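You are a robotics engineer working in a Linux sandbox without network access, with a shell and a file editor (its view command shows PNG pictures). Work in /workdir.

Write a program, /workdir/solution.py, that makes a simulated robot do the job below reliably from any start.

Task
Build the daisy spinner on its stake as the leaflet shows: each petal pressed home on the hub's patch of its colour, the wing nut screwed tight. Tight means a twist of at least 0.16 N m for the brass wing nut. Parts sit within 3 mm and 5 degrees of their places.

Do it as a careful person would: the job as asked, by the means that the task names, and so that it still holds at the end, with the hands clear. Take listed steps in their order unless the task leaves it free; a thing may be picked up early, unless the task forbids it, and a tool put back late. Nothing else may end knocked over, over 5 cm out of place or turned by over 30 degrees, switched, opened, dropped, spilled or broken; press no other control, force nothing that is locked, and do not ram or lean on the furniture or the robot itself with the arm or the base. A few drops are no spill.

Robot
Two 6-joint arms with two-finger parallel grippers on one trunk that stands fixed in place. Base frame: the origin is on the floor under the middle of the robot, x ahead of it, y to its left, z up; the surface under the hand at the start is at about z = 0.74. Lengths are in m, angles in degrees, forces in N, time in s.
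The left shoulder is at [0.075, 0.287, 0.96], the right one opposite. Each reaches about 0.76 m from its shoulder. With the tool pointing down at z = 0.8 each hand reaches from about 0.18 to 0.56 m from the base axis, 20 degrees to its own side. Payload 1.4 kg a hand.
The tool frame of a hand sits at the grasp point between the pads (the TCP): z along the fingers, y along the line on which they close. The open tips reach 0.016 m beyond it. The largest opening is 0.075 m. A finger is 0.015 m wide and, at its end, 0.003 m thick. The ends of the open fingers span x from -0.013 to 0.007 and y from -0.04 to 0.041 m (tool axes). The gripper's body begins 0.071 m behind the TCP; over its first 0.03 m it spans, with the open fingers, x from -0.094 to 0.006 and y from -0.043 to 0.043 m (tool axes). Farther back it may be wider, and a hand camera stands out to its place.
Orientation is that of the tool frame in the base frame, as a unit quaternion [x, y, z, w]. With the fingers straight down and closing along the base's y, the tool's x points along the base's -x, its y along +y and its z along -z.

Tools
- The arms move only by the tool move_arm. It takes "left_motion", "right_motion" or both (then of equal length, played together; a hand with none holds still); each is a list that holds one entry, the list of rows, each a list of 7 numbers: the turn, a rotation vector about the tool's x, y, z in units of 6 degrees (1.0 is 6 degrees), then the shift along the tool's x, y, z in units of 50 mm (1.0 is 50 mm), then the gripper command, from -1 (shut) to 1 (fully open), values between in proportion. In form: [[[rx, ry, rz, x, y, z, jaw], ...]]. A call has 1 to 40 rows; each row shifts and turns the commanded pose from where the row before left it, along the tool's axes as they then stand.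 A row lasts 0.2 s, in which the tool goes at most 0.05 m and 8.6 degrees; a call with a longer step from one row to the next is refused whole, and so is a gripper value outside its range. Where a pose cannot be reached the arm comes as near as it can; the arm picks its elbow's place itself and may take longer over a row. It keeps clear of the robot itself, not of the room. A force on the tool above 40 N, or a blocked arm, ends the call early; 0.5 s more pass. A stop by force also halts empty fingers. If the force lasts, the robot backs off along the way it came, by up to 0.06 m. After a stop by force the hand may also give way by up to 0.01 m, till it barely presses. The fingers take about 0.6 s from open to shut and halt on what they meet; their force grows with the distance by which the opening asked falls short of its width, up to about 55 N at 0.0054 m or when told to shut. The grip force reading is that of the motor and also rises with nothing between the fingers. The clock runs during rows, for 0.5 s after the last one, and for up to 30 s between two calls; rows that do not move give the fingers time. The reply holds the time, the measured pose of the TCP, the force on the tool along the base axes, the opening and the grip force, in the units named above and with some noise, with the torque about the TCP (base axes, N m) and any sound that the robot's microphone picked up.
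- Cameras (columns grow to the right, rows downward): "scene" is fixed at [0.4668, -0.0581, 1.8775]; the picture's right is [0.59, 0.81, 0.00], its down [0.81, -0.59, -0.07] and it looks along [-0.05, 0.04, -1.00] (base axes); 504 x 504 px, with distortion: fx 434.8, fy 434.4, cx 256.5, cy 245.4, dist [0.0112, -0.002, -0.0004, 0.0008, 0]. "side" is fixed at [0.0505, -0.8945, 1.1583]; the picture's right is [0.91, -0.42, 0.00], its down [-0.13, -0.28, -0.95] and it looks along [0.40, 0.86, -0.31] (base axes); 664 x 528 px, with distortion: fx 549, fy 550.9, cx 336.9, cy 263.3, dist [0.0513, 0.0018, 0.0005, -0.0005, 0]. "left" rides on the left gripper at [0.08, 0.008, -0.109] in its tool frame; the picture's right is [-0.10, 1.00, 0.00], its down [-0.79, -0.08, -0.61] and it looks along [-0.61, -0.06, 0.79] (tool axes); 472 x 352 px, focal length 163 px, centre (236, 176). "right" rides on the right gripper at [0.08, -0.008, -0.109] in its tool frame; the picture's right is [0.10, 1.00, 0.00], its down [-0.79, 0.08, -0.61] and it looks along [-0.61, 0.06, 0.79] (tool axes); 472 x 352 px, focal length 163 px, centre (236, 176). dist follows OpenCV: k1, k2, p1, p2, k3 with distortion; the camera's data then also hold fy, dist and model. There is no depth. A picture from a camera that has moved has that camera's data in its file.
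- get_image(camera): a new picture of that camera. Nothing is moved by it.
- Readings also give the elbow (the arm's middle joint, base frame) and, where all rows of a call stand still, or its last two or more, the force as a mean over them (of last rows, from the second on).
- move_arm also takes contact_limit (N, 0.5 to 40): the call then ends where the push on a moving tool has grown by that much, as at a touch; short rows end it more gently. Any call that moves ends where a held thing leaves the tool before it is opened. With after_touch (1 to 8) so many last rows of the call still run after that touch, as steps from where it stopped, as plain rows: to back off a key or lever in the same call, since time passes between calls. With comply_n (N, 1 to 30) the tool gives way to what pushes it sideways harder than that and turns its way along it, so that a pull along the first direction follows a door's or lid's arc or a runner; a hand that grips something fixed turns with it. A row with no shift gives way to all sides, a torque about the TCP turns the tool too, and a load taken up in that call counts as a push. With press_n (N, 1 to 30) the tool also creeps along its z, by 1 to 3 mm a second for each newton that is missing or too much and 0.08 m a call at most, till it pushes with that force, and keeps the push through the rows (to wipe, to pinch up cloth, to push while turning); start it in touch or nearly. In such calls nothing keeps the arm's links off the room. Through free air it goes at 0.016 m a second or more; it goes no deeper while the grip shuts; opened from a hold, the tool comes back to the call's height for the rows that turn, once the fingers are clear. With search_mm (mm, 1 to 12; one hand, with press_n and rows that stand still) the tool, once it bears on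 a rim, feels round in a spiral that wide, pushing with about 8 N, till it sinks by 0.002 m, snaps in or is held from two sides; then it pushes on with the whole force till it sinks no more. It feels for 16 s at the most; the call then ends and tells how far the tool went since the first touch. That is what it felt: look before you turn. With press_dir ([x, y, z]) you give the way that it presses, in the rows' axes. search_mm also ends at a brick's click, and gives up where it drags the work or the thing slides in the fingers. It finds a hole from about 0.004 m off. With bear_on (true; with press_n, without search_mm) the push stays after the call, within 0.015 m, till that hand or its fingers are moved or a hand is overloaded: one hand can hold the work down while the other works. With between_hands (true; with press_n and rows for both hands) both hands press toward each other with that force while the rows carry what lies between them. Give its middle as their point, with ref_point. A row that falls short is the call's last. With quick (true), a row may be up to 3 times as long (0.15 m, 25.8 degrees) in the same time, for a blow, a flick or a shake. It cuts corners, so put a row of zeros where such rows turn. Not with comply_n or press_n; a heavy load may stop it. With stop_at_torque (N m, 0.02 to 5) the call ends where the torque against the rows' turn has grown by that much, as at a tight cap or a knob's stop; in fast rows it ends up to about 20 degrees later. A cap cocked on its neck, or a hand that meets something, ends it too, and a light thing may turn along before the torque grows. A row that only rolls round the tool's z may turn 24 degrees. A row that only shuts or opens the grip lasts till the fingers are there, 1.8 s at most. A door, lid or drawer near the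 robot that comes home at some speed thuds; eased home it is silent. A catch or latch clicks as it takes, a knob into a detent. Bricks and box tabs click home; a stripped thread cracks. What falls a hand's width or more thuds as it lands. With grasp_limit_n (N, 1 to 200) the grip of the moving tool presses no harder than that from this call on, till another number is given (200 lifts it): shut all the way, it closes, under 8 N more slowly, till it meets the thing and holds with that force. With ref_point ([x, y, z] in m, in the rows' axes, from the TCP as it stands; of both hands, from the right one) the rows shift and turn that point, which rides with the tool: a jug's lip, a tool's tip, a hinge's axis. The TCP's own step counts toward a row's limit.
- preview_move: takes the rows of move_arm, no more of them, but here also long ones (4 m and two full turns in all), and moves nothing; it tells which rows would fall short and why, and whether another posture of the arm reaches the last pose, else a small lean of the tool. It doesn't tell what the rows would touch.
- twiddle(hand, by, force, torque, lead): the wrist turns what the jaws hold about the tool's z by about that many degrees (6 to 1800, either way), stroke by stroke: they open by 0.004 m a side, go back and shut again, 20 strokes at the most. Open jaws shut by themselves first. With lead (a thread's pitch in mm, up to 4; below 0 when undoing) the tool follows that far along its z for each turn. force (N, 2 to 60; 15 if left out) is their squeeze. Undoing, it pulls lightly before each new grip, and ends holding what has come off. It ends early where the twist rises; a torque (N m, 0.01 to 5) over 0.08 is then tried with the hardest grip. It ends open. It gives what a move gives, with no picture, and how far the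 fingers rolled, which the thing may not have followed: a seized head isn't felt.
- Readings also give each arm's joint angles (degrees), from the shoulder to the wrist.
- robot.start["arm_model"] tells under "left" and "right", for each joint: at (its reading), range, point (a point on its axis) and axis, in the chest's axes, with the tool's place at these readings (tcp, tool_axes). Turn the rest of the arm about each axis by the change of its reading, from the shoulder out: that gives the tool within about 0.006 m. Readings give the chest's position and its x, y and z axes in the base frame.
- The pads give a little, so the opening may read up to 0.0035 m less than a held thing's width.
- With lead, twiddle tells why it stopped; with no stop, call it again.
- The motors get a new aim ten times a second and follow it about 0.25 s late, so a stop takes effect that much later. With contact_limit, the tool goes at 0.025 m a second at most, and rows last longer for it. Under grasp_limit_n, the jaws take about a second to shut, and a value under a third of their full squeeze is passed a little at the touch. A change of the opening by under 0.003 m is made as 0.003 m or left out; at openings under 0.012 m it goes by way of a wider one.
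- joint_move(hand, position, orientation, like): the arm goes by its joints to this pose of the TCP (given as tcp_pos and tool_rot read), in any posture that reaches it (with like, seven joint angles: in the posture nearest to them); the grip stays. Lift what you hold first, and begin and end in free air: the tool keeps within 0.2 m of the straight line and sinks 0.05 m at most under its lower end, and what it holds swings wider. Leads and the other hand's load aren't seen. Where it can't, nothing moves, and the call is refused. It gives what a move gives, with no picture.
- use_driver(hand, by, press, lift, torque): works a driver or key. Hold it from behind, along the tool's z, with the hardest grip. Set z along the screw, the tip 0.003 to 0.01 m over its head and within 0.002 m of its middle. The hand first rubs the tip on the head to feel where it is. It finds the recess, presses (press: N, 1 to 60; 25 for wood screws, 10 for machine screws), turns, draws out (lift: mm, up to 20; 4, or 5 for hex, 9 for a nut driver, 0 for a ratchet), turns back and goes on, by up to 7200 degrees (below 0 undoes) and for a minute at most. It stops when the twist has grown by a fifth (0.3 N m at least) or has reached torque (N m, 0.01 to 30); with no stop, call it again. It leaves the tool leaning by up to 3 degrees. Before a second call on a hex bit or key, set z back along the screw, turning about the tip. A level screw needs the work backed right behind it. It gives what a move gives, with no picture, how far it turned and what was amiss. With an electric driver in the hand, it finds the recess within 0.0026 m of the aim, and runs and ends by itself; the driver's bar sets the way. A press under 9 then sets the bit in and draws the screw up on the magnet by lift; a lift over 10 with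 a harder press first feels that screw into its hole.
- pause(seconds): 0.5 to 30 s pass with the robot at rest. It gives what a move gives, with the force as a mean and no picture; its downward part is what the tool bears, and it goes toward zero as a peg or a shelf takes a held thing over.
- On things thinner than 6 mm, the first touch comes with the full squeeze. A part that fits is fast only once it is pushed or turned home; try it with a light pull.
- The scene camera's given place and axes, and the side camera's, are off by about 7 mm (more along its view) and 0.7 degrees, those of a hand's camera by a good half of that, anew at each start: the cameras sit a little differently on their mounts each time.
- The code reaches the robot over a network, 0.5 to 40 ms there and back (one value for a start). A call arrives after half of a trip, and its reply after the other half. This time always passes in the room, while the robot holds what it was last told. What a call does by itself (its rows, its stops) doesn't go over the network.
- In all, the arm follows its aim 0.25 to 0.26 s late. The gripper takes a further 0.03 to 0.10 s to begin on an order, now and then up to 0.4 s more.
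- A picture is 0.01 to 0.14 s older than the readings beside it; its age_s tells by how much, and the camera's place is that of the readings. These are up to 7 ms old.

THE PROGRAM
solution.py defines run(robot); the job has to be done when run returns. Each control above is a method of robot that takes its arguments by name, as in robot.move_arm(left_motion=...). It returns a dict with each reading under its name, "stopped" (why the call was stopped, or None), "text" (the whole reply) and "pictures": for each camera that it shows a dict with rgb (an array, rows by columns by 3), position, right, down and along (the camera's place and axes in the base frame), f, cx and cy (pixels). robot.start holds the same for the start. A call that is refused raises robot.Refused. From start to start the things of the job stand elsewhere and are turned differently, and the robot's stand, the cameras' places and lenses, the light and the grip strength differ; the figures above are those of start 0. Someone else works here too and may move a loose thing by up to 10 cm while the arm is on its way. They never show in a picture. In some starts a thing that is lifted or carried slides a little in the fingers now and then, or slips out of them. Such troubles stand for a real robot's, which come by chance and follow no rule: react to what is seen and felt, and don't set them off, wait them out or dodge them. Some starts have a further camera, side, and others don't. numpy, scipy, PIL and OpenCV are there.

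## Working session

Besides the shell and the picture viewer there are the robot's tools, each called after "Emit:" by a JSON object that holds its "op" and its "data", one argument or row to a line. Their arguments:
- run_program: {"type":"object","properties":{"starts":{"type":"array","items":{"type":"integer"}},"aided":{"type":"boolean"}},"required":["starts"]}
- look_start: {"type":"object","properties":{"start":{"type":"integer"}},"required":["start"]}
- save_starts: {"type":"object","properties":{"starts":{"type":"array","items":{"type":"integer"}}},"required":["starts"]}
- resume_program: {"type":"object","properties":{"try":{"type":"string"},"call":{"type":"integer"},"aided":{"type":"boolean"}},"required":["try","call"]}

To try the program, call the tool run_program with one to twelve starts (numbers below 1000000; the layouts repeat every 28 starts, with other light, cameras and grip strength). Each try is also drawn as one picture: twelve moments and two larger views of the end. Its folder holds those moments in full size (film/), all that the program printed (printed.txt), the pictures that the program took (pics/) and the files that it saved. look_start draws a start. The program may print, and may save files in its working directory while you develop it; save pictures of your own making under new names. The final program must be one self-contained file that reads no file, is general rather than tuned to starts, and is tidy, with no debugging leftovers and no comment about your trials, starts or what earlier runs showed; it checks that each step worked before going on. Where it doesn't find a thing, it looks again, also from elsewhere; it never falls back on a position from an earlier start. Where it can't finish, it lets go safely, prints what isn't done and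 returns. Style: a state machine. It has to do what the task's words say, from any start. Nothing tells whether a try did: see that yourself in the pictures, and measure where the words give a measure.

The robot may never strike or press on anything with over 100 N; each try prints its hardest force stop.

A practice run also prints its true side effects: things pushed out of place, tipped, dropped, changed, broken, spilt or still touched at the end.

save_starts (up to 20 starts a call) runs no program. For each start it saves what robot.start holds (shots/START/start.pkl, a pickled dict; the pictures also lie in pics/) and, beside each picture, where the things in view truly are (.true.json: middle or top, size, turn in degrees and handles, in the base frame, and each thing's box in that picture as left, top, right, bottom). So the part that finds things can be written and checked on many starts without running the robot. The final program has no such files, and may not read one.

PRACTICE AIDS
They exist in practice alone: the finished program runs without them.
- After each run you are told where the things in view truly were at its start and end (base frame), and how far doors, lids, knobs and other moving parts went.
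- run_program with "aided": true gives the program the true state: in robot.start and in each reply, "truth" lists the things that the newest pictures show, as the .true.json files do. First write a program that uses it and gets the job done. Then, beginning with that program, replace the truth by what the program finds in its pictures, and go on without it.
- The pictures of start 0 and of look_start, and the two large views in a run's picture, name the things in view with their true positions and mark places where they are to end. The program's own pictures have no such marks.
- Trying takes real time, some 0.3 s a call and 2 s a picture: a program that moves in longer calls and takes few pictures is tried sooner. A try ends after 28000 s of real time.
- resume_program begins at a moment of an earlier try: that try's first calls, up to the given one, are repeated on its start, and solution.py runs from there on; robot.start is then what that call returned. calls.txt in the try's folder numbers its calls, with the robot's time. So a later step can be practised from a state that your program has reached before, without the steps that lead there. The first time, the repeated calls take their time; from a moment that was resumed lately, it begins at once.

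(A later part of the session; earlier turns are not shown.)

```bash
        grip = replace(hands.grip, pose=inv(hands.held))
        try:
            goal, drop, rest = route.best_put(hands.arm, grip, self.aside)
        except Setback:
            goal, drop, rest = route.best_put(hands.arm, hands.grip, True)
        if goal is not None:
            self.plan = route.goals[goal][0][:3, :3]
            return self.build_petal if self.part in PATCHES else self.build_on_axle
        if not hands.set_down(drop, rest, self.spinner.loose):
            return self.carry
        self.moved_aside.append(self.part)
        return self.choose

    # building

    def built(self, seat):
        self.spinner.built.append(self.part)
        self.setbacks = 0
        print(f'the {self.part} is on')
        self.hands.let_go(seat)

    def build_on_axle(self):
        hands = self.hands
        self.built(hands.start_nut(self.plan) if self.part == 'nut' else hands.thread_on(self.plan))
        if self.part != 'nut':
            self.spinner.track([hands.arm.look()])
        return self.choose

    def turn_hub(self):
        hands, by = self.hands, self.spinner.turn_needed(self.spinner.due)
        hands.use(min(hands.arms, key=lambda arm: hands.pushing_strokes(arm, np.clip(by, -1.7, 1.7))[0] + 2 * (arm is not hands.arm)))
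        hands.arm.opening = 0.0
        hands.look_at_spinner()
        by = self.spinner.turn_needed(self.spinner.due)
        if abs(by) > 8 * DEG:
            hands.turn_hub(np.clip(by, -1.7, 1.7))
        return self.choose

    def build_petal(self):
        hands, snaps = self.hands, self.hands.arm.snaps
        try:
            hands.press_petal(hands.seat_petal(), snaps)
        finally:
            if hands.arm.snaps > snaps:
                self.built(self.scene.places['hub'] @ mounting(self.part))
        if hands.part is not None:
            raise Setback(f'the {self.part} petal did not snap home')
        self.spinner.track([hands.arm.look()])
        return self.choose

    def run_nut(self):
        hands = self.hands
        if hands.nut_pitch is None:
            _, arm, *self.plan = max(((min(high - low, 195 * DEG) - 0.5 * pitch, arm, pitch, low, high) for arm in hands.arms
                                      for pitch, (low, high) in hands.yaw_ranges(arm).items()), key=lambda option: option[0])
            hands.use(arm)
        self.strokes += 1
        if self.strokes > MOST_STROKES:
            print('the nut does not come home')
            return None
        return self.tighten if hands.run_nut(*self.plan) else self.run_nut

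    def tighten(self):
        hands = self.hands
        hands.see_nut()
        options = hands.tightening_grips()
        if options:
            _, arm, pitch, yaw, low = min(options, key=lambda option: option[0])
            if arm is not hands.arm:
                hands.leave_nut()
                hands.use(arm)
            self.tight = hands.tighten_nut(pitch, yaw, low) > TIGHT_TWIST
        hands.leave_nut()
        return self.choose

    # troubles, and the end

    def recover(self):
        """Gets the hand free and goes on from what is known."""
        hands = self.hands
        if 'stake' not in self.scene.places:
            return self.find_stake
        if hands.arm is not None:
            hands.leave_nut()
            if hands.part is not None and not hands.holding():
                hands.part = None
            if hands.part is None and hands.arm.opening == 0 and hands.arm.width > 0.004:
                hands.arm.grip(hands.arm.width + 0.008)
            if hands.relief().lack(hands.arm.pose[None], (hands.arm.width,), (PASSING,), hands.load())[0, 0] > 0:
                hands.rise(0.04)
        if hands.part is not None:
            self.aside = True
            return self.carry
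        return self.calibrate

    def withdraw(self):
        """Sets down what is still held, and takes the hands away."""
        hands = self.hands
        hands.leave_nut()
        if hands.holding():
            self.aside = True
            self.carry()
        hands.use(None)

    def report(self):
        missing = [name for name in ORDER if name not in self.spinner.built]
        if missing:
            print('not done: not built in are', ', '.join(missing))
        elif not self.tight:
            print('not done: the wing nut is not tight')
        else:
            print('the daisy spinner is built')


def run(robot):
    Job(robot).run()
E
python3 - <<'E'
s=open('/workdir/src/g_plan.py').read()
s=s.replace('''    def best_take(''','''    def can_take(self, T):
        poses = [stance for stance, cost in stances(self.name, T) if np.isfinite(cost)]
        return bool(poses) and any(np.isfinite(self.efforts(arm, self.relief, poses, self.grips)).any() for arm in self.arms)

    def best_take(''')
s=s.replace("TOUCHES['petal' if self.name in PATCHES else self.name]","TOUCHES[kind_of(self.name)]")
s=s.replace("def set_down(name, T):","def kind_of(name):\n    return 'petal' if name in PATCHES else name\n\n\ndef set_down(name, T):")
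open('/workdir/src/g_plan.py','w').write(s)
s=open('/workdir/src/k_hands.py').read()
s=s.replace("def kind_of(name):\n    return 'petal' if name in PATCHES else name\n\n\n","")
open('/workdir/src/k_hands.py','w').write(s)
s=open('/workdir/src/a_geom.py').read()
s=s.replace("from dataclasses import dataclass","from dataclasses import dataclass, replace")
open('/workdir/src/a_geom.py','w').write(s)
E
cat > dev/r.py <<'E'
"""dev run harness: log.txt with details, checkpoints ck/<call>.pkl at each state; RESUME=(run,call) goes on from one"""
exec(open('/workdir/dev/d.py').read())
import io, resource, traceback
LOG=open('log.txt','w',buffering=1) if START is not None else sys.stdout
def log(*a): print(*a,file=LOG)
def fmt(v):
    if isinstance(v,np.ndarray) and v.shape==(4,4): return str(ypr(v).round(1))
    if isinstance(v,(float,np.floating)): return '%.4g'%v
    if isinstance(v,(tuple,list)): return '('+','.join(fmt(x) for x in v[:4])+')'
    if isinstance(v,(str,bool,int,type(None),np.bool_)): return str(v)
    if isinstance(v,Arm): return v.side
    return '.'
R={}
def trace(cls,name,extra=None):
    f=getattr(cls,name)
    def g(self,*a,**k):
        pre=extra(self,a,None) if extra else None
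        r=f(self,*a,**k); log('   [%d] %s %s -> %s %s'%(R['r'].n,name,' '.join(fmt(x) for x in a if fmt(x).strip('(.,)')),fmt(r),extra(self,a,pre) if extra else '')); return r
    setattr(cls,name,g)
def _held(s,a,pre): return s.held if pre is None else 'chg %s plan %s w%.1f'%(tw(inv(pre)@s.held).round(1),tw(s.grip.pose@s.held).round(1),s.arm.width*1000)
trace(Hands,'check_hold',_held)
trace(Spinner,'track',lambda s,a,pre:'' if pre is None else fmt(s.places['hub' if s.built else 'stake']))
trace(Scene,'update',lambda s,a,pre:'' if pre is None else fmt(s.places.get(a[0])))
trace(Hands,'sight'); trace(Builder,'hop'); trace(Builder,'release_nut'); trace(Builder,'tighten_nut'); trace(Builder,'see_nut',lambda s,a,pre:'' if pre is None else fmt(s.scene.places['nut']))
trace(Route,'best_take'); trace(Route,'best_slide'); trace(Route,'best_put'); trace(Arm,'find_mount')
trace(Arm,'grip',lambda s,a,pre:'' if pre is None else 'w%.1f'%(s.width*1000))
def _mv(s,a,pre): return '' if pre is None else 'miss %s F%s'%(((apply(s.pose,TIP*Z)-apply(a[0],TIP*Z))*1000).round(1),s.force.round())
_move=Arm.move
def move(s,T,pace=0.1,free=True):
    _move(s,T,pace,free)
    if not free: log('   [%d] down %s'%(R['r'].n,_mv(s,[T],1)))
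Arm.move=move
_settle=Arm.settle
def settle(s,T,*a):
    n=R['r'].n; _settle(s,T,*a); log('   [%d] settle x%d %s'%(R['r'].n,R['r'].n-n,_mv(s,[T],1)))
Arm.settle=settle
class Spy2(Spy):
    def __getattr__(s,name):
        def f(**k):
            r=getattr(s.r,name)(**k); s.n+=1; s.last=r; s.t=r.get('time_s',s.__dict__.get('t',0))
            s.truth.update({t['name']:t for t in r.get('truth',[])})
            if r.get('stopped') or 'heard' in r['text']: log('   ! [%d]'%s.n,r.get('stopped'),r.get('heard'),[l for l in r['text'].split('\n') if 'heard' in l])
            return r
        return f
class Pk(pickle.Pickler):
    def persistent_id(s,o): return 'robot' if isinstance(o,Spy) else None
class Un(pickle.Unpickler):
    def persistent_load(s,i): return R.get('r')
    def find_class(s,m,n): return globals()[n] if m==__name__ else super().find_class(m,n)
import types
sys.modules.setdefault(__name__,types.ModuleType(__name__)).__dict__.update(globals())
def load_ck(run,call): return Un(open(f'/workdir/runs/{run}/ck/{call}.pkl','rb')).load()
_step=Job.step; SEQ=[]; STOP=None
def step(job,state):
    r=R['r']; os.makedirs('ck',exist_ok=True); job.hands.arms and [setattr(a,'reply',{k:v for k,v in a.reply.items() if k!='pictures'}) for a in job.hands.arms]
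    if not os.path.exists(f'ck/{r.n}.pkl'): Pk(open(f'ck/{r.n}.pkl','wb')).dump((job,state.__name__))
    log('== %d t%.0f cpu%.0f %s %s%s %s'%(r.n,r.__dict__.get('t',0),time.process_time(),state.__name__,job.part,' aside'*job.aside,job.hands.arm and job.hands.arm.side))
    if STOP and STOP(job,state): return None
    return _step(job,state)
Job.step=step
_print=print
def print(*a,**k):
    if 'file' not in k: _print('[%d]'%R['r'].n if 'r' in R else '',*a,file=LOG)
    if 'file' in k or not str(a[0]).endswith(' is on'): _print(*(['[%d]'%R['r'].n] if 'r' in R and 'file' not in k else []),*a,**k)
RESUME=None
def run(robot):
    R['r']=robot=Spy2(robot)
    try:
        if RESUME is None: Job(robot).run()
        else:
            robot.n=RESUME[1]; job,name=load_ck(*RESUME); job.wake=getattr(job,name); job.run()
    except Exception:
        traceback.print_exc(); traceback.print_exc(file=LOG)
    _print('cpu %.0f mem %d'%(time.process_time(),resource.getrusage(resource.RUSAGE_SELF).ru_maxrss/1024))
E
cat > solution.py <<'E'
exec(open('/workdir/dev/r.py').read())
E
python3 -c "
exec(open('/workdir/dev/r.py').read())
print(rotor_shape(('hub','red')).points.shape)"
```

```text
 (1456, 3)
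(1456, 3)
```

Emit:
{"op": "run_program", "data": {
  "starts": [1],
  "aided": true
}}

```text
start 1: the program ran to its end; ended at 0 s after 0 calls; force stops 0; side effects: none; picture: runs/036_start1/film.png
truly, at the start (base frame, m): spinner hub middle [0.305, 0.17, 0.752], turned -129.0 degrees; daisy centre middle [0.557, -0.079, 0.748], turned 40.0 degrees; red petal middle [0.498, -0.153, 0.749], turned -162.0 degrees; orange petal middle [0.428, 0.317, 0.771], turned 30.0 degrees; yellow petal middle [0.267, -0.277, 0.748], turned -82.0 degrees; green petal middle [0.224, 0.346, 0.748], turned 52.0 degrees; blue petal middle [0.381, -0.054, 0.748], turned 83.0 degrees; purple petal middle [0.427, 0.143, 0.748], turned -10.0 degrees; brass wing nut middle [0.28, -0.118, 0.748], turned -73.0 degrees; spinner stake middle [0.358, 0.05, 0.787], turned -90.0 degrees; right petal rack middle [0.427, -0.229, 0.754], turned -99.0 degrees; left petal rack middle [0.365, 0.309, 0.754], turned 90.0 degrees; daisy spinner leaflet middle [0.724, 0.12, 0.873], turned -93.0 degrees
truly, at the end (base frame, m): spinner hub middle [0.305, 0.17, 0.752], turned -129.0 degrees; daisy centre middle [0.557, -0.079, 0.748], turned 40.0 degrees; red petal middle [0.498, -0.153, 0.749], turned -162.0 degrees; orange petal middle [0.428, 0.317, 0.771], turned 30.0 degrees; yellow petal middle [0.267, -0.277, 0.748], turned -82.0 degrees; green petal middle [0.224, 0.346, 0.748], turned 52.0 degrees; blue petal middle [0.381, -0.054, 0.748], turned 83.0 degrees; purple petal middle [0.427, 0.143, 0.748], turned -10.0 degrees; brass wing nut middle [0.28, -0.118, 0.748], turned -73.0 degrees; spinner stake middle [0.358, 0.05, 0.787], turned -90.0 degrees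; right petal rack middle [0.427, -0.229, 0.754], turned -99.0 degrees; left petal rack middle [0.365, 0.309, 0.754], turned 90.0 degrees; daisy spinner leaflet middle [0.724, 0.12, 0.873], turned -93.0 degrees
Traceback (most recent call last):
  File "<string>", line 69, in run
  File "/workdir/src/m_job.py", line 21, in run
    state = self.step(state)
  File "<string>", line 56, in step
_pickle.PicklingError: Can't pickle <class '<run_path>.Job'>: import of module '<run_path>' failed
cpu 0 mem 95
```

```bash
cd /workdir && ls -la src dev && wc -l src/*.py && cat dev/r.py && cat dev/d.py && cat dev/h.py
```

```text
dev:
total 652
drwxr-xr-x 2 agent agent  4096 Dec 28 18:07 .
drwxr-xr-x 9 agent agent  4096 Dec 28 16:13 ..
-rw-r--r-- 1 agent agent  9624 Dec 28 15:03 ba.py
-rw-r--r-- 1 agent agent  2232 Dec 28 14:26 c1.py
-rw-r--r-- 1 agent agent  2202 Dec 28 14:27 c2.py
-rw-r--r-- 1 agent agent  1807 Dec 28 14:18 calerr.py
-rw-r--r-- 1 agent agent   414 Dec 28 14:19 calerr2.py
-rw-r--r-- 1 agent agent  2772 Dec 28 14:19 calerr3.py
-rw-r--r-- 1 agent agent  2838 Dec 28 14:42 calfinger.py
-rw-r--r-- 1 agent agent  1322 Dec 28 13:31 calhub.py
-rw-r--r-- 1 agent agent  3190 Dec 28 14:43 calnut.py
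-rw-r--r-- 1 agent agent  3116 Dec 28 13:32 calpetal.py
-rw-r--r-- 1 agent agent 21901 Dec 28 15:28 ck_centre.pkl
-rw-r--r-- 1 agent agent 21524 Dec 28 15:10 ck_hub.pkl
-rw-r--r-- 1 agent agent 25284 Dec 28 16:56 ck_nut10.pkl
-rw-r--r-- 1 agent agent 25272 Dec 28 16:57 ck_nut11.pkl
-rw-r--r-- 1 agent agent 24693 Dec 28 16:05 ck_nutheld.pkl
-rw-r--r-- 1 agent agent 25430 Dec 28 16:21 ck_nutnear.pkl
-rw-r--r-- 1 agent agent 25105 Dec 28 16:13 ck_nuton.pkl
-rw-r--r-- 1 agent agent 25076 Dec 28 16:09 ck_nutover.pkl
-rw-r--r-- 1 agent agent 25428 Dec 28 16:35 ck_nutstop.pkl
-rw-r--r-- 1 agent agent 21734 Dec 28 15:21 ck_over_orange.pkl
-rw-r--r-- 1 agent agent 21564 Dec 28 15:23 ck_p1.pkl
-rw-r--r-- 1 agent agent  2208 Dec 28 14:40 colstat.py
-rw-r--r-- 1 agent agent   550 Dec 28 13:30 crops.py
-rw-r--r-- 1 agent agent  1786 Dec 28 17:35 d.py
-rw-r--r-- 1 agent agent 42171 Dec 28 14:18 err.pkl
-rw-r--r-- 1 agent agent   679 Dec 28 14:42 finger.pkl
-rw-r--r-- 1 agent agent  7039 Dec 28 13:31 fit0.py
-rw-r--r-- 1 agent agent  1243 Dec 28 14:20 fric.py
-rw-r--r-- 1 agent agent  2339 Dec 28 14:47 h.py
-rw-r--r-- 1 agent agent  1338 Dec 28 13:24 kin0.py
-rw-r--r-- 1 agent agent  3333 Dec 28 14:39 lib.py
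-rw-r--r-- 1 agent agent   767 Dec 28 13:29 mont.py
-rw-r--r-- 1 agent agent  2469 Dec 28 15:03 par.pkl
-rw-r--r-- 1 agent agent  2455 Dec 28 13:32 petal.pkl
-rw-r--r-- 1 agent agent 10601 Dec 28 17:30 ph.py
-rw-r--r-- 1 agent agent  1285 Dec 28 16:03 ph2.py
-rw-r--r-- 1 agent agent  3715 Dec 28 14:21 probe.py
-rw-r--r-- 1 agent agent  4303 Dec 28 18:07 r.py
-rw-r--r-- 1 agent agent  2142 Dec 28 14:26 shapes.py
-rw-r--r-- 1 agent agent   684 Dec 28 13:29 showlog.py
-rw-r--r-- 1 agent agent   924 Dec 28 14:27 stake.pkl
-rw-r--r-- 1 agent agent   867 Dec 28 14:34 stiff.py
-rw-r--r-- 1 agent agent   715 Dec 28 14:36 stiff2.py
-rw-r--r-- 1 agent agent   762 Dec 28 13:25 t1.py
-rw-r--r-- 1 agent agent   990 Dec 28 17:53 t10.py
-rw-r--r-- 1 agent agent   742 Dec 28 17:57 t11.py
-rw-r--r-- 1 agent agent   714 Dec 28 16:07 t2.py
-rw-r--r-- 1 agent agent   596 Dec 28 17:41 t3.py
-rw-r--r-- 1 agent agent   741 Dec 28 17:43 t4.py
-rw-r--r-- 1 agent agent  1219 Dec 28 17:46 t5.py
-rw-r--r-- 1 agent agent  1941 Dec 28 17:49 t6.py
-rw-r--r-- 1 agent agent   699 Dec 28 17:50 t7.py
-rw-r--r-- 1 agent agent   225 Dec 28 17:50 t8.py
-rw-r--r-- 1 agent agent   840 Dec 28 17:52 t9.py
-rw-r--r-- 1 agent agent   426 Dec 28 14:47 t_mount.py
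-rw-r--r-- 1 agent agent  2021 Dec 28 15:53 t_plan.py
-rw-r--r-- 1 agent agent  1324 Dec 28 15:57 t_plan2.py
-rw-r--r-- 1 agent agent  1292 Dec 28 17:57 t_plan3.py
-rw-r--r-- 1 agent agent  1927 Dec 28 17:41 t_see.py
-rw-r--r-- 1 agent agent  2324 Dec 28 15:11 test_hub.py
-rw-r--r-- 1 agent agent   437 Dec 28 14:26 th1.pkl
-rw-r--r-- 1 agent agent 85623 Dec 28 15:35 truths.pkl
-rw-r--r-- 1 agent agent   608 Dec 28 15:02 vk.py

src:
total 148
drwxr-xr-x 2 agent agent  4096 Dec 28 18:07 .
drwxr-xr-x 9 agent agent  4096 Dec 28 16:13 ..
-rw-r--r-- 1 agent agent  2042 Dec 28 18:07 a_geom.py
-rw-r--r-- 1 agent agent  2810 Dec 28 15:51 b_kin.py
-rw-r--r-- 1 agent agent  6767 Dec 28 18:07 c_shape.py
-rw-r--r-- 1 agent agent  5552 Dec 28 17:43 d_things.py
-rw-r--r-- 1 agent agent 13636 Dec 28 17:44 e_vision.py
-rw-r--r-- 1 agent agent  9521 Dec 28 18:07 f_arm.py
-rw-r--r-- 1 agent agent 22068 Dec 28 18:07 g_plan.py
-rw-r--r-- 1 agent agent 11258 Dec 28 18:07 h_scene.py
-rw-r--r-- 1 agent agent  5774 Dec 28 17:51 i_body.py
-rw-r--r-- 1 agent agent  5284 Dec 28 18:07 j_spinner.py
-rw-r--r-- 1 agent agent  6814 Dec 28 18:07 k_hands.py
-rw-r--r-- 1 agent agent 13618 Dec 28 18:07 l_build.py
-rw-r--r-- 1 agent agent 11360 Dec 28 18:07 m_job.py
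    96 src/a_geom.py
    66 src/b_kin.py
   129 src/c_shape.py
   123 src/d_things.py
   252 src/e_vision.py
   195 src/f_arm.py
   415 src/g_plan.py
   210 src/h_scene.py
   119 src/i_body.py
   114 src/j_spinner.py
   139 src/k_hands.py
   281 src/l_build.py
   281 src/m_job.py
  2420 total
"""dev run harness: log.txt with details, checkpoints ck/<call>.pkl at each state; RESUME=(run,call) goes on from one"""
exec(open('/workdir/dev/d.py').read())
import io, resource, traceback
LOG=open('log.txt','w',buffering=1) if START is not None else sys.stdout
def log(*a): print(*a,file=LOG)
def fmt(v):
    if isinstance(v,np.ndarray) and v.shape==(4,4): return str(ypr(v).round(1))
    if isinstance(v,(float,np.floating)): return '%.4g'%v
    if isinstance(v,(tuple,list)): return '('+','.join(fmt(x) for x in v[:4])+')'
    if isinstance(v,(str,bool,int,type(None),np.bool_)): return str(v)
    if isinstance(v,Arm): return v.side
    return '.'
R={}
def trace(cls,name,extra=None):
    f=getattr(cls,name)
    def g(self,*a,**k):
        pre=extra(self,a,None) if extra else None
        r=f(self,*a,**k); log('   [%d] %s %s -> %s %s'%(R['r'].n,name,' '.join(fmt(x) for x in a if fmt(x).strip('(.,)')),fmt(r),extra(self,a,pre) if extra else '')); return r
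    setattr(cls,name,g)
def _held(s,a,pre): return s.held if pre is None else 'chg %s plan %s w%.1f'%(tw(inv(pre)@s.held).round(1),tw(s.grip.pose@s.held).round(1),s.arm.width*1000)
trace(Hands,'check_hold',_held)
trace(Spinner,'track',lambda s,a,pre:'' if pre is None else fmt(s.places['hub' if s.built else 'stake']))
trace(Scene,'update',lambda s,a,pre:'' if pre is None else fmt(s.places.get(a[0])))
trace(Hands,'sight'); trace(Builder,'hop'); trace(Builder,'release_nut'); trace(Builder,'tighten_nut'); trace(Builder,'see_nut',lambda s,a,pre:'' if pre is None else fmt(s.scene.places['nut']))
trace(Route,'best_take'); trace(Route,'best_slide'); trace(Route,'best_put'); trace(Arm,'find_mount')
trace(Arm,'grip',lambda s,a,pre:'' if pre is None else 'w%.1f'%(s.width*1000))
def _mv(s,a,pre): return '' if pre is None else 'miss %s F%s'%(((apply(s.pose,TIP*Z)-apply(a[0],TIP*Z))*1000).round(1),s.force.round())
_move=Arm.move
def move(s,T,pace=0.1,free=True):
    _move(s,T,pace,free)
    if not free: log('   [%d] down %s'%(R['r'].n,_mv(s,[T],1)))
Arm.move=move
_settle=Arm.settle
def settle(s,T,*a):
    n=R['r'].n; _settle(s,T,*a); log('   [%d] settle x%d %s'%(R['r'].n,R['r'].n-n,_mv(s,[T],1)))
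Arm.settle=settle
class Spy2(Spy):
    def __getattr__(s,name):
        def f(**k):
            r=getattr(s.r,name)(**k); s.n+=1; s.last=r; s.t=r.get('time_s',s.__dict__.get('t',0))
            s.truth.update({t['name']:t for t in r.get('truth',[])})
            if r.get('stopped') or 'heard' in r['text']: log('   ! [%d]'%s.n,r.get('stopped'),r.get('heard'),[l for l in r['text'].split('\n') if 'heard' in l])
            return r
        return f
class Pk(pickle.Pickler):
    def persistent_id(s,o): return 'robot' if isinstance(o,Spy) else None
class Un(pickle.Unpickler):
    def persistent_load(s,i): return R.get('r')
    def find_class(s,m,n): return globals()[n] if m==__name__ else super().find_class(m,n)
import types
sys.modules.setdefault(__name__,types.ModuleType(__name__)).__dict__.update(globals())
def load_ck(run,call): return Un(open(f'/workdir/runs/{run}/ck/{call}.pkl','rb')).load()
_step=Job.step; SEQ=[]; STOP=None
def step(job,state):
    r=R['r']; os.makedirs('ck',exist_ok=True); job.hands.arms and [setattr(a,'reply',{k:v for k,v in a.reply.items() if k!='pictures'}) for a in job.hands.arms]
    if not os.path.exists(f'ck/{r.n}.pkl'): Pk(open(f'ck/{r.n}.pkl','wb')).dump((job,state.__name__))
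    log('== %d t%.0f cpu%.0f %s %s%s %s'%(r.n,r.__dict__.get('t',0),time.process_time(),state.__name__,job.part,' aside'*job.aside,job.hands.arm and job.hands.arm.side))
    if STOP and STOP(job,state): return None
    return _step(job,state)
Job.step=step
_print=print
def print(*a,**k):
    if 'file' not in k: _print('[%d]'%R['r'].n if 'r' in R else '',*a,file=LOG)
    if 'file' in k or not str(a[0]).endswith(' is on'): _print(*(['[%d]'%R['r'].n] if 'r' in R and 'file' not in k else []),*a,**k)
RESUME=None
def run(robot):
    R['r']=robot=Spy2(robot)
    try:
        if RESUME is None: Job(robot).run()
        else:
            robot.n=RESUME[1]; job,name=load_ck(*RESUME); job.wake=getattr(job,name); job.run()
    except Exception:
        traceback.print_exc(); traceback.print_exc(file=LOG)
    _print('cpu %.0f mem %d'%(time.process_time(),resource.getrusage(resource.RUSAGE_SELF).ru_maxrss/1024))
"""dev: helpers that go with the final modules"""
exec(open('/workdir/dev/h.py').read())
def stake_truth(t):
    a=(t['yaw']+90)*DEG; return pose(rot(Z*a),(t['centre'][0],t['centre'][1],TABLE))@shift(0.1175)
def petal_truth(t):
    col=t['name'].split()[0]; return pose(rot(Z*(t['yaw']+PATCHES[col])*DEG)@rot(-X*t['tilt']*DEG),t['centre'])@shift(-0.049,0,-0.0073)
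def world(tr):
    W={'robot':np.eye(4)}; W['stake']=W['cradle']=stake_truth(tr['spinner stake'])
    for n,t in tr.items():
        c=np.array(t['centre']); R=rot(Z*t['yaw']*DEG)
        if n.endswith(' petal'): W[n.split()[0]]=petal_truth(t)
        elif 'rack' in n: W[n.split()[0]+' rack']=pose(R,(*c[:2],TABLE))
        elif 'hub' in n: W['hub']=pose(R,(*c[:2],TABLE))
        elif 'centre' in n: W['centre']=pose(R,(*c[:2],c[2]-0.008))
        elif 'nut' in n: W['nut']=pose(R@rot(X*90*DEG),c)@shift(z=-0.0125)
        elif 'leaflet' in n: W['leaflet']=pose(R@rot(Z*90*DEG),(*c[:2],TABLE))@shift(-0.0965)
    return W
TR=pickle.load(open('/workdir/dev/truths.pkl','rb'))
START=int(os.getcwd().split('start')[-1]) if '_start' in os.getcwd() else None
def pack(p,width=0.075):
    d=dict(p.__dict__); d['shares']={}; d['rgb']=np.clip(np.round(p.rgb*(p.table_colour/TABLE_COLOUR)),0,255).astype(np.uint8); d['blockers']=[(None,T) for s,T in p.blockers]; d['width']=width; return d
def unpack(d):
    p=Picture.__new__(Picture); p.__dict__.update(d); p.rgb=(p.rgb*(TABLE_COLOUR/p.table_colour)).astype(np.float32); p.shares={}; p.blockers=[(hand_shape_seen(d['width']),T) for s,T in d['blockers']]; return p
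PARTS=['hub','yellow','orange','red','purple','blue','green','centre','nut']
import json
def from_file(f,tc=None):
    d=json.load(open(f[:-4]+'.json')); d['rgb']=np.array(Image.open(f).convert('RGB')); return d
"""dev harness: the src modules, a logging robot, drawing"""
import glob, pickle, time, sys, os
for _f in sorted(glob.glob('/workdir/src/*.py')): exec(compile(open(_f).read(),_f,'exec'))
np.set_printoptions(precision=2, suppress=True, linewidth=190)
from PIL import Image
def down(yaw,pitch=0,p=(0,0,0),roll=0): return pose(rot(Z*yaw)@rot(X*roll)@rot(-Y*pitch)@np.diag([-1.,1,-1]),p)
def tw(T): v=twist(T); return np.r_[np.degrees(v[:3]),v[3:]*1000]
def ypr(T): return np.r_[Rotation.from_matrix(T[:3,:3]).as_euler('ZYX',degrees=True),T[:3,3]*1000]
def overlay(pic,items,half=None,size=440,at=None):
    uvs=[Edges(s,T,pic,[o for o in items if o[0] is not s]).pixels for s,T in items]; u=uvs[0] if len(uvs[0]) else pic.centre[None]
    c=(u.max(0)+u.min(0))/2 if at is None else pic.project(np.array([at]))[0]; h=half or (u.max(0)-u.min(0)).max()/2+10; sc=size/2/h
    A=np.array([[sc,0,-(c[0]-h)*sc],[0,sc,-(c[1]-h)*sc]]); im=cv2.warpAffine(np.clip(pic.rgb,0,255).astype(np.uint8),A,(size,size),flags=cv2.INTER_CUBIC)
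    for uv,col in zip(uvs,[(0,255,255),(255,0,255),(0,0,0)]*5):
        for p in uv@A[:,:2].T+A[:,2]: cv2.circle(im,(int(p[0]*16),int(p[1]*16)),12,col,-1,cv2.LINE_AA,4)
    return im
def tile(ims,cols,f='/workdir/view/a.png'):
    ims=ims+[ims[0]*0]*(-len(ims)%cols); Image.fromarray(np.vstack([np.hstack(ims[i:i+cols]) for i in range(0,len(ims),cols)])).save(f)
class Spy:
    """passes calls on; keeps the newest truth and counts calls"""
    def __init__(s,r): s.r=r; s.start=r.start; s.Refused=r.Refused; s.n=0; s.truth={t['name']:t for t in r.start.get('truth',[])}; s.last=None
    def __getattr__(s,name):
        def f(**k):
            r=getattr(s.r,name)(**k); s.n+=1; s.last=r
            s.truth.update({t['name']:t for t in r.get('truth',[])})
            for l in r['text'].split('\n'):
                if any(w in l for w in ('sound','heard','click','thud','crack','left the','slid')): print('   !',s.n,l[:200])
            return r
        return f
def slim(p):
    import copy; q=copy.copy(p); q.shares={}; q.rgb=q.rgb.astype(np.float16); q.blockers=[(None,T) for s,T in p.blockers]; return q.__dict__
def fat(d):
    p=Picture.__new__(Picture); p.__dict__.update(d); p.rgb=p.rgb.astype(np.float32); p.shares={}; p.blockers=[(hand_shape_seen(d.get('width',0.075)),T) for s,T in d['blockers']]; return p
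```

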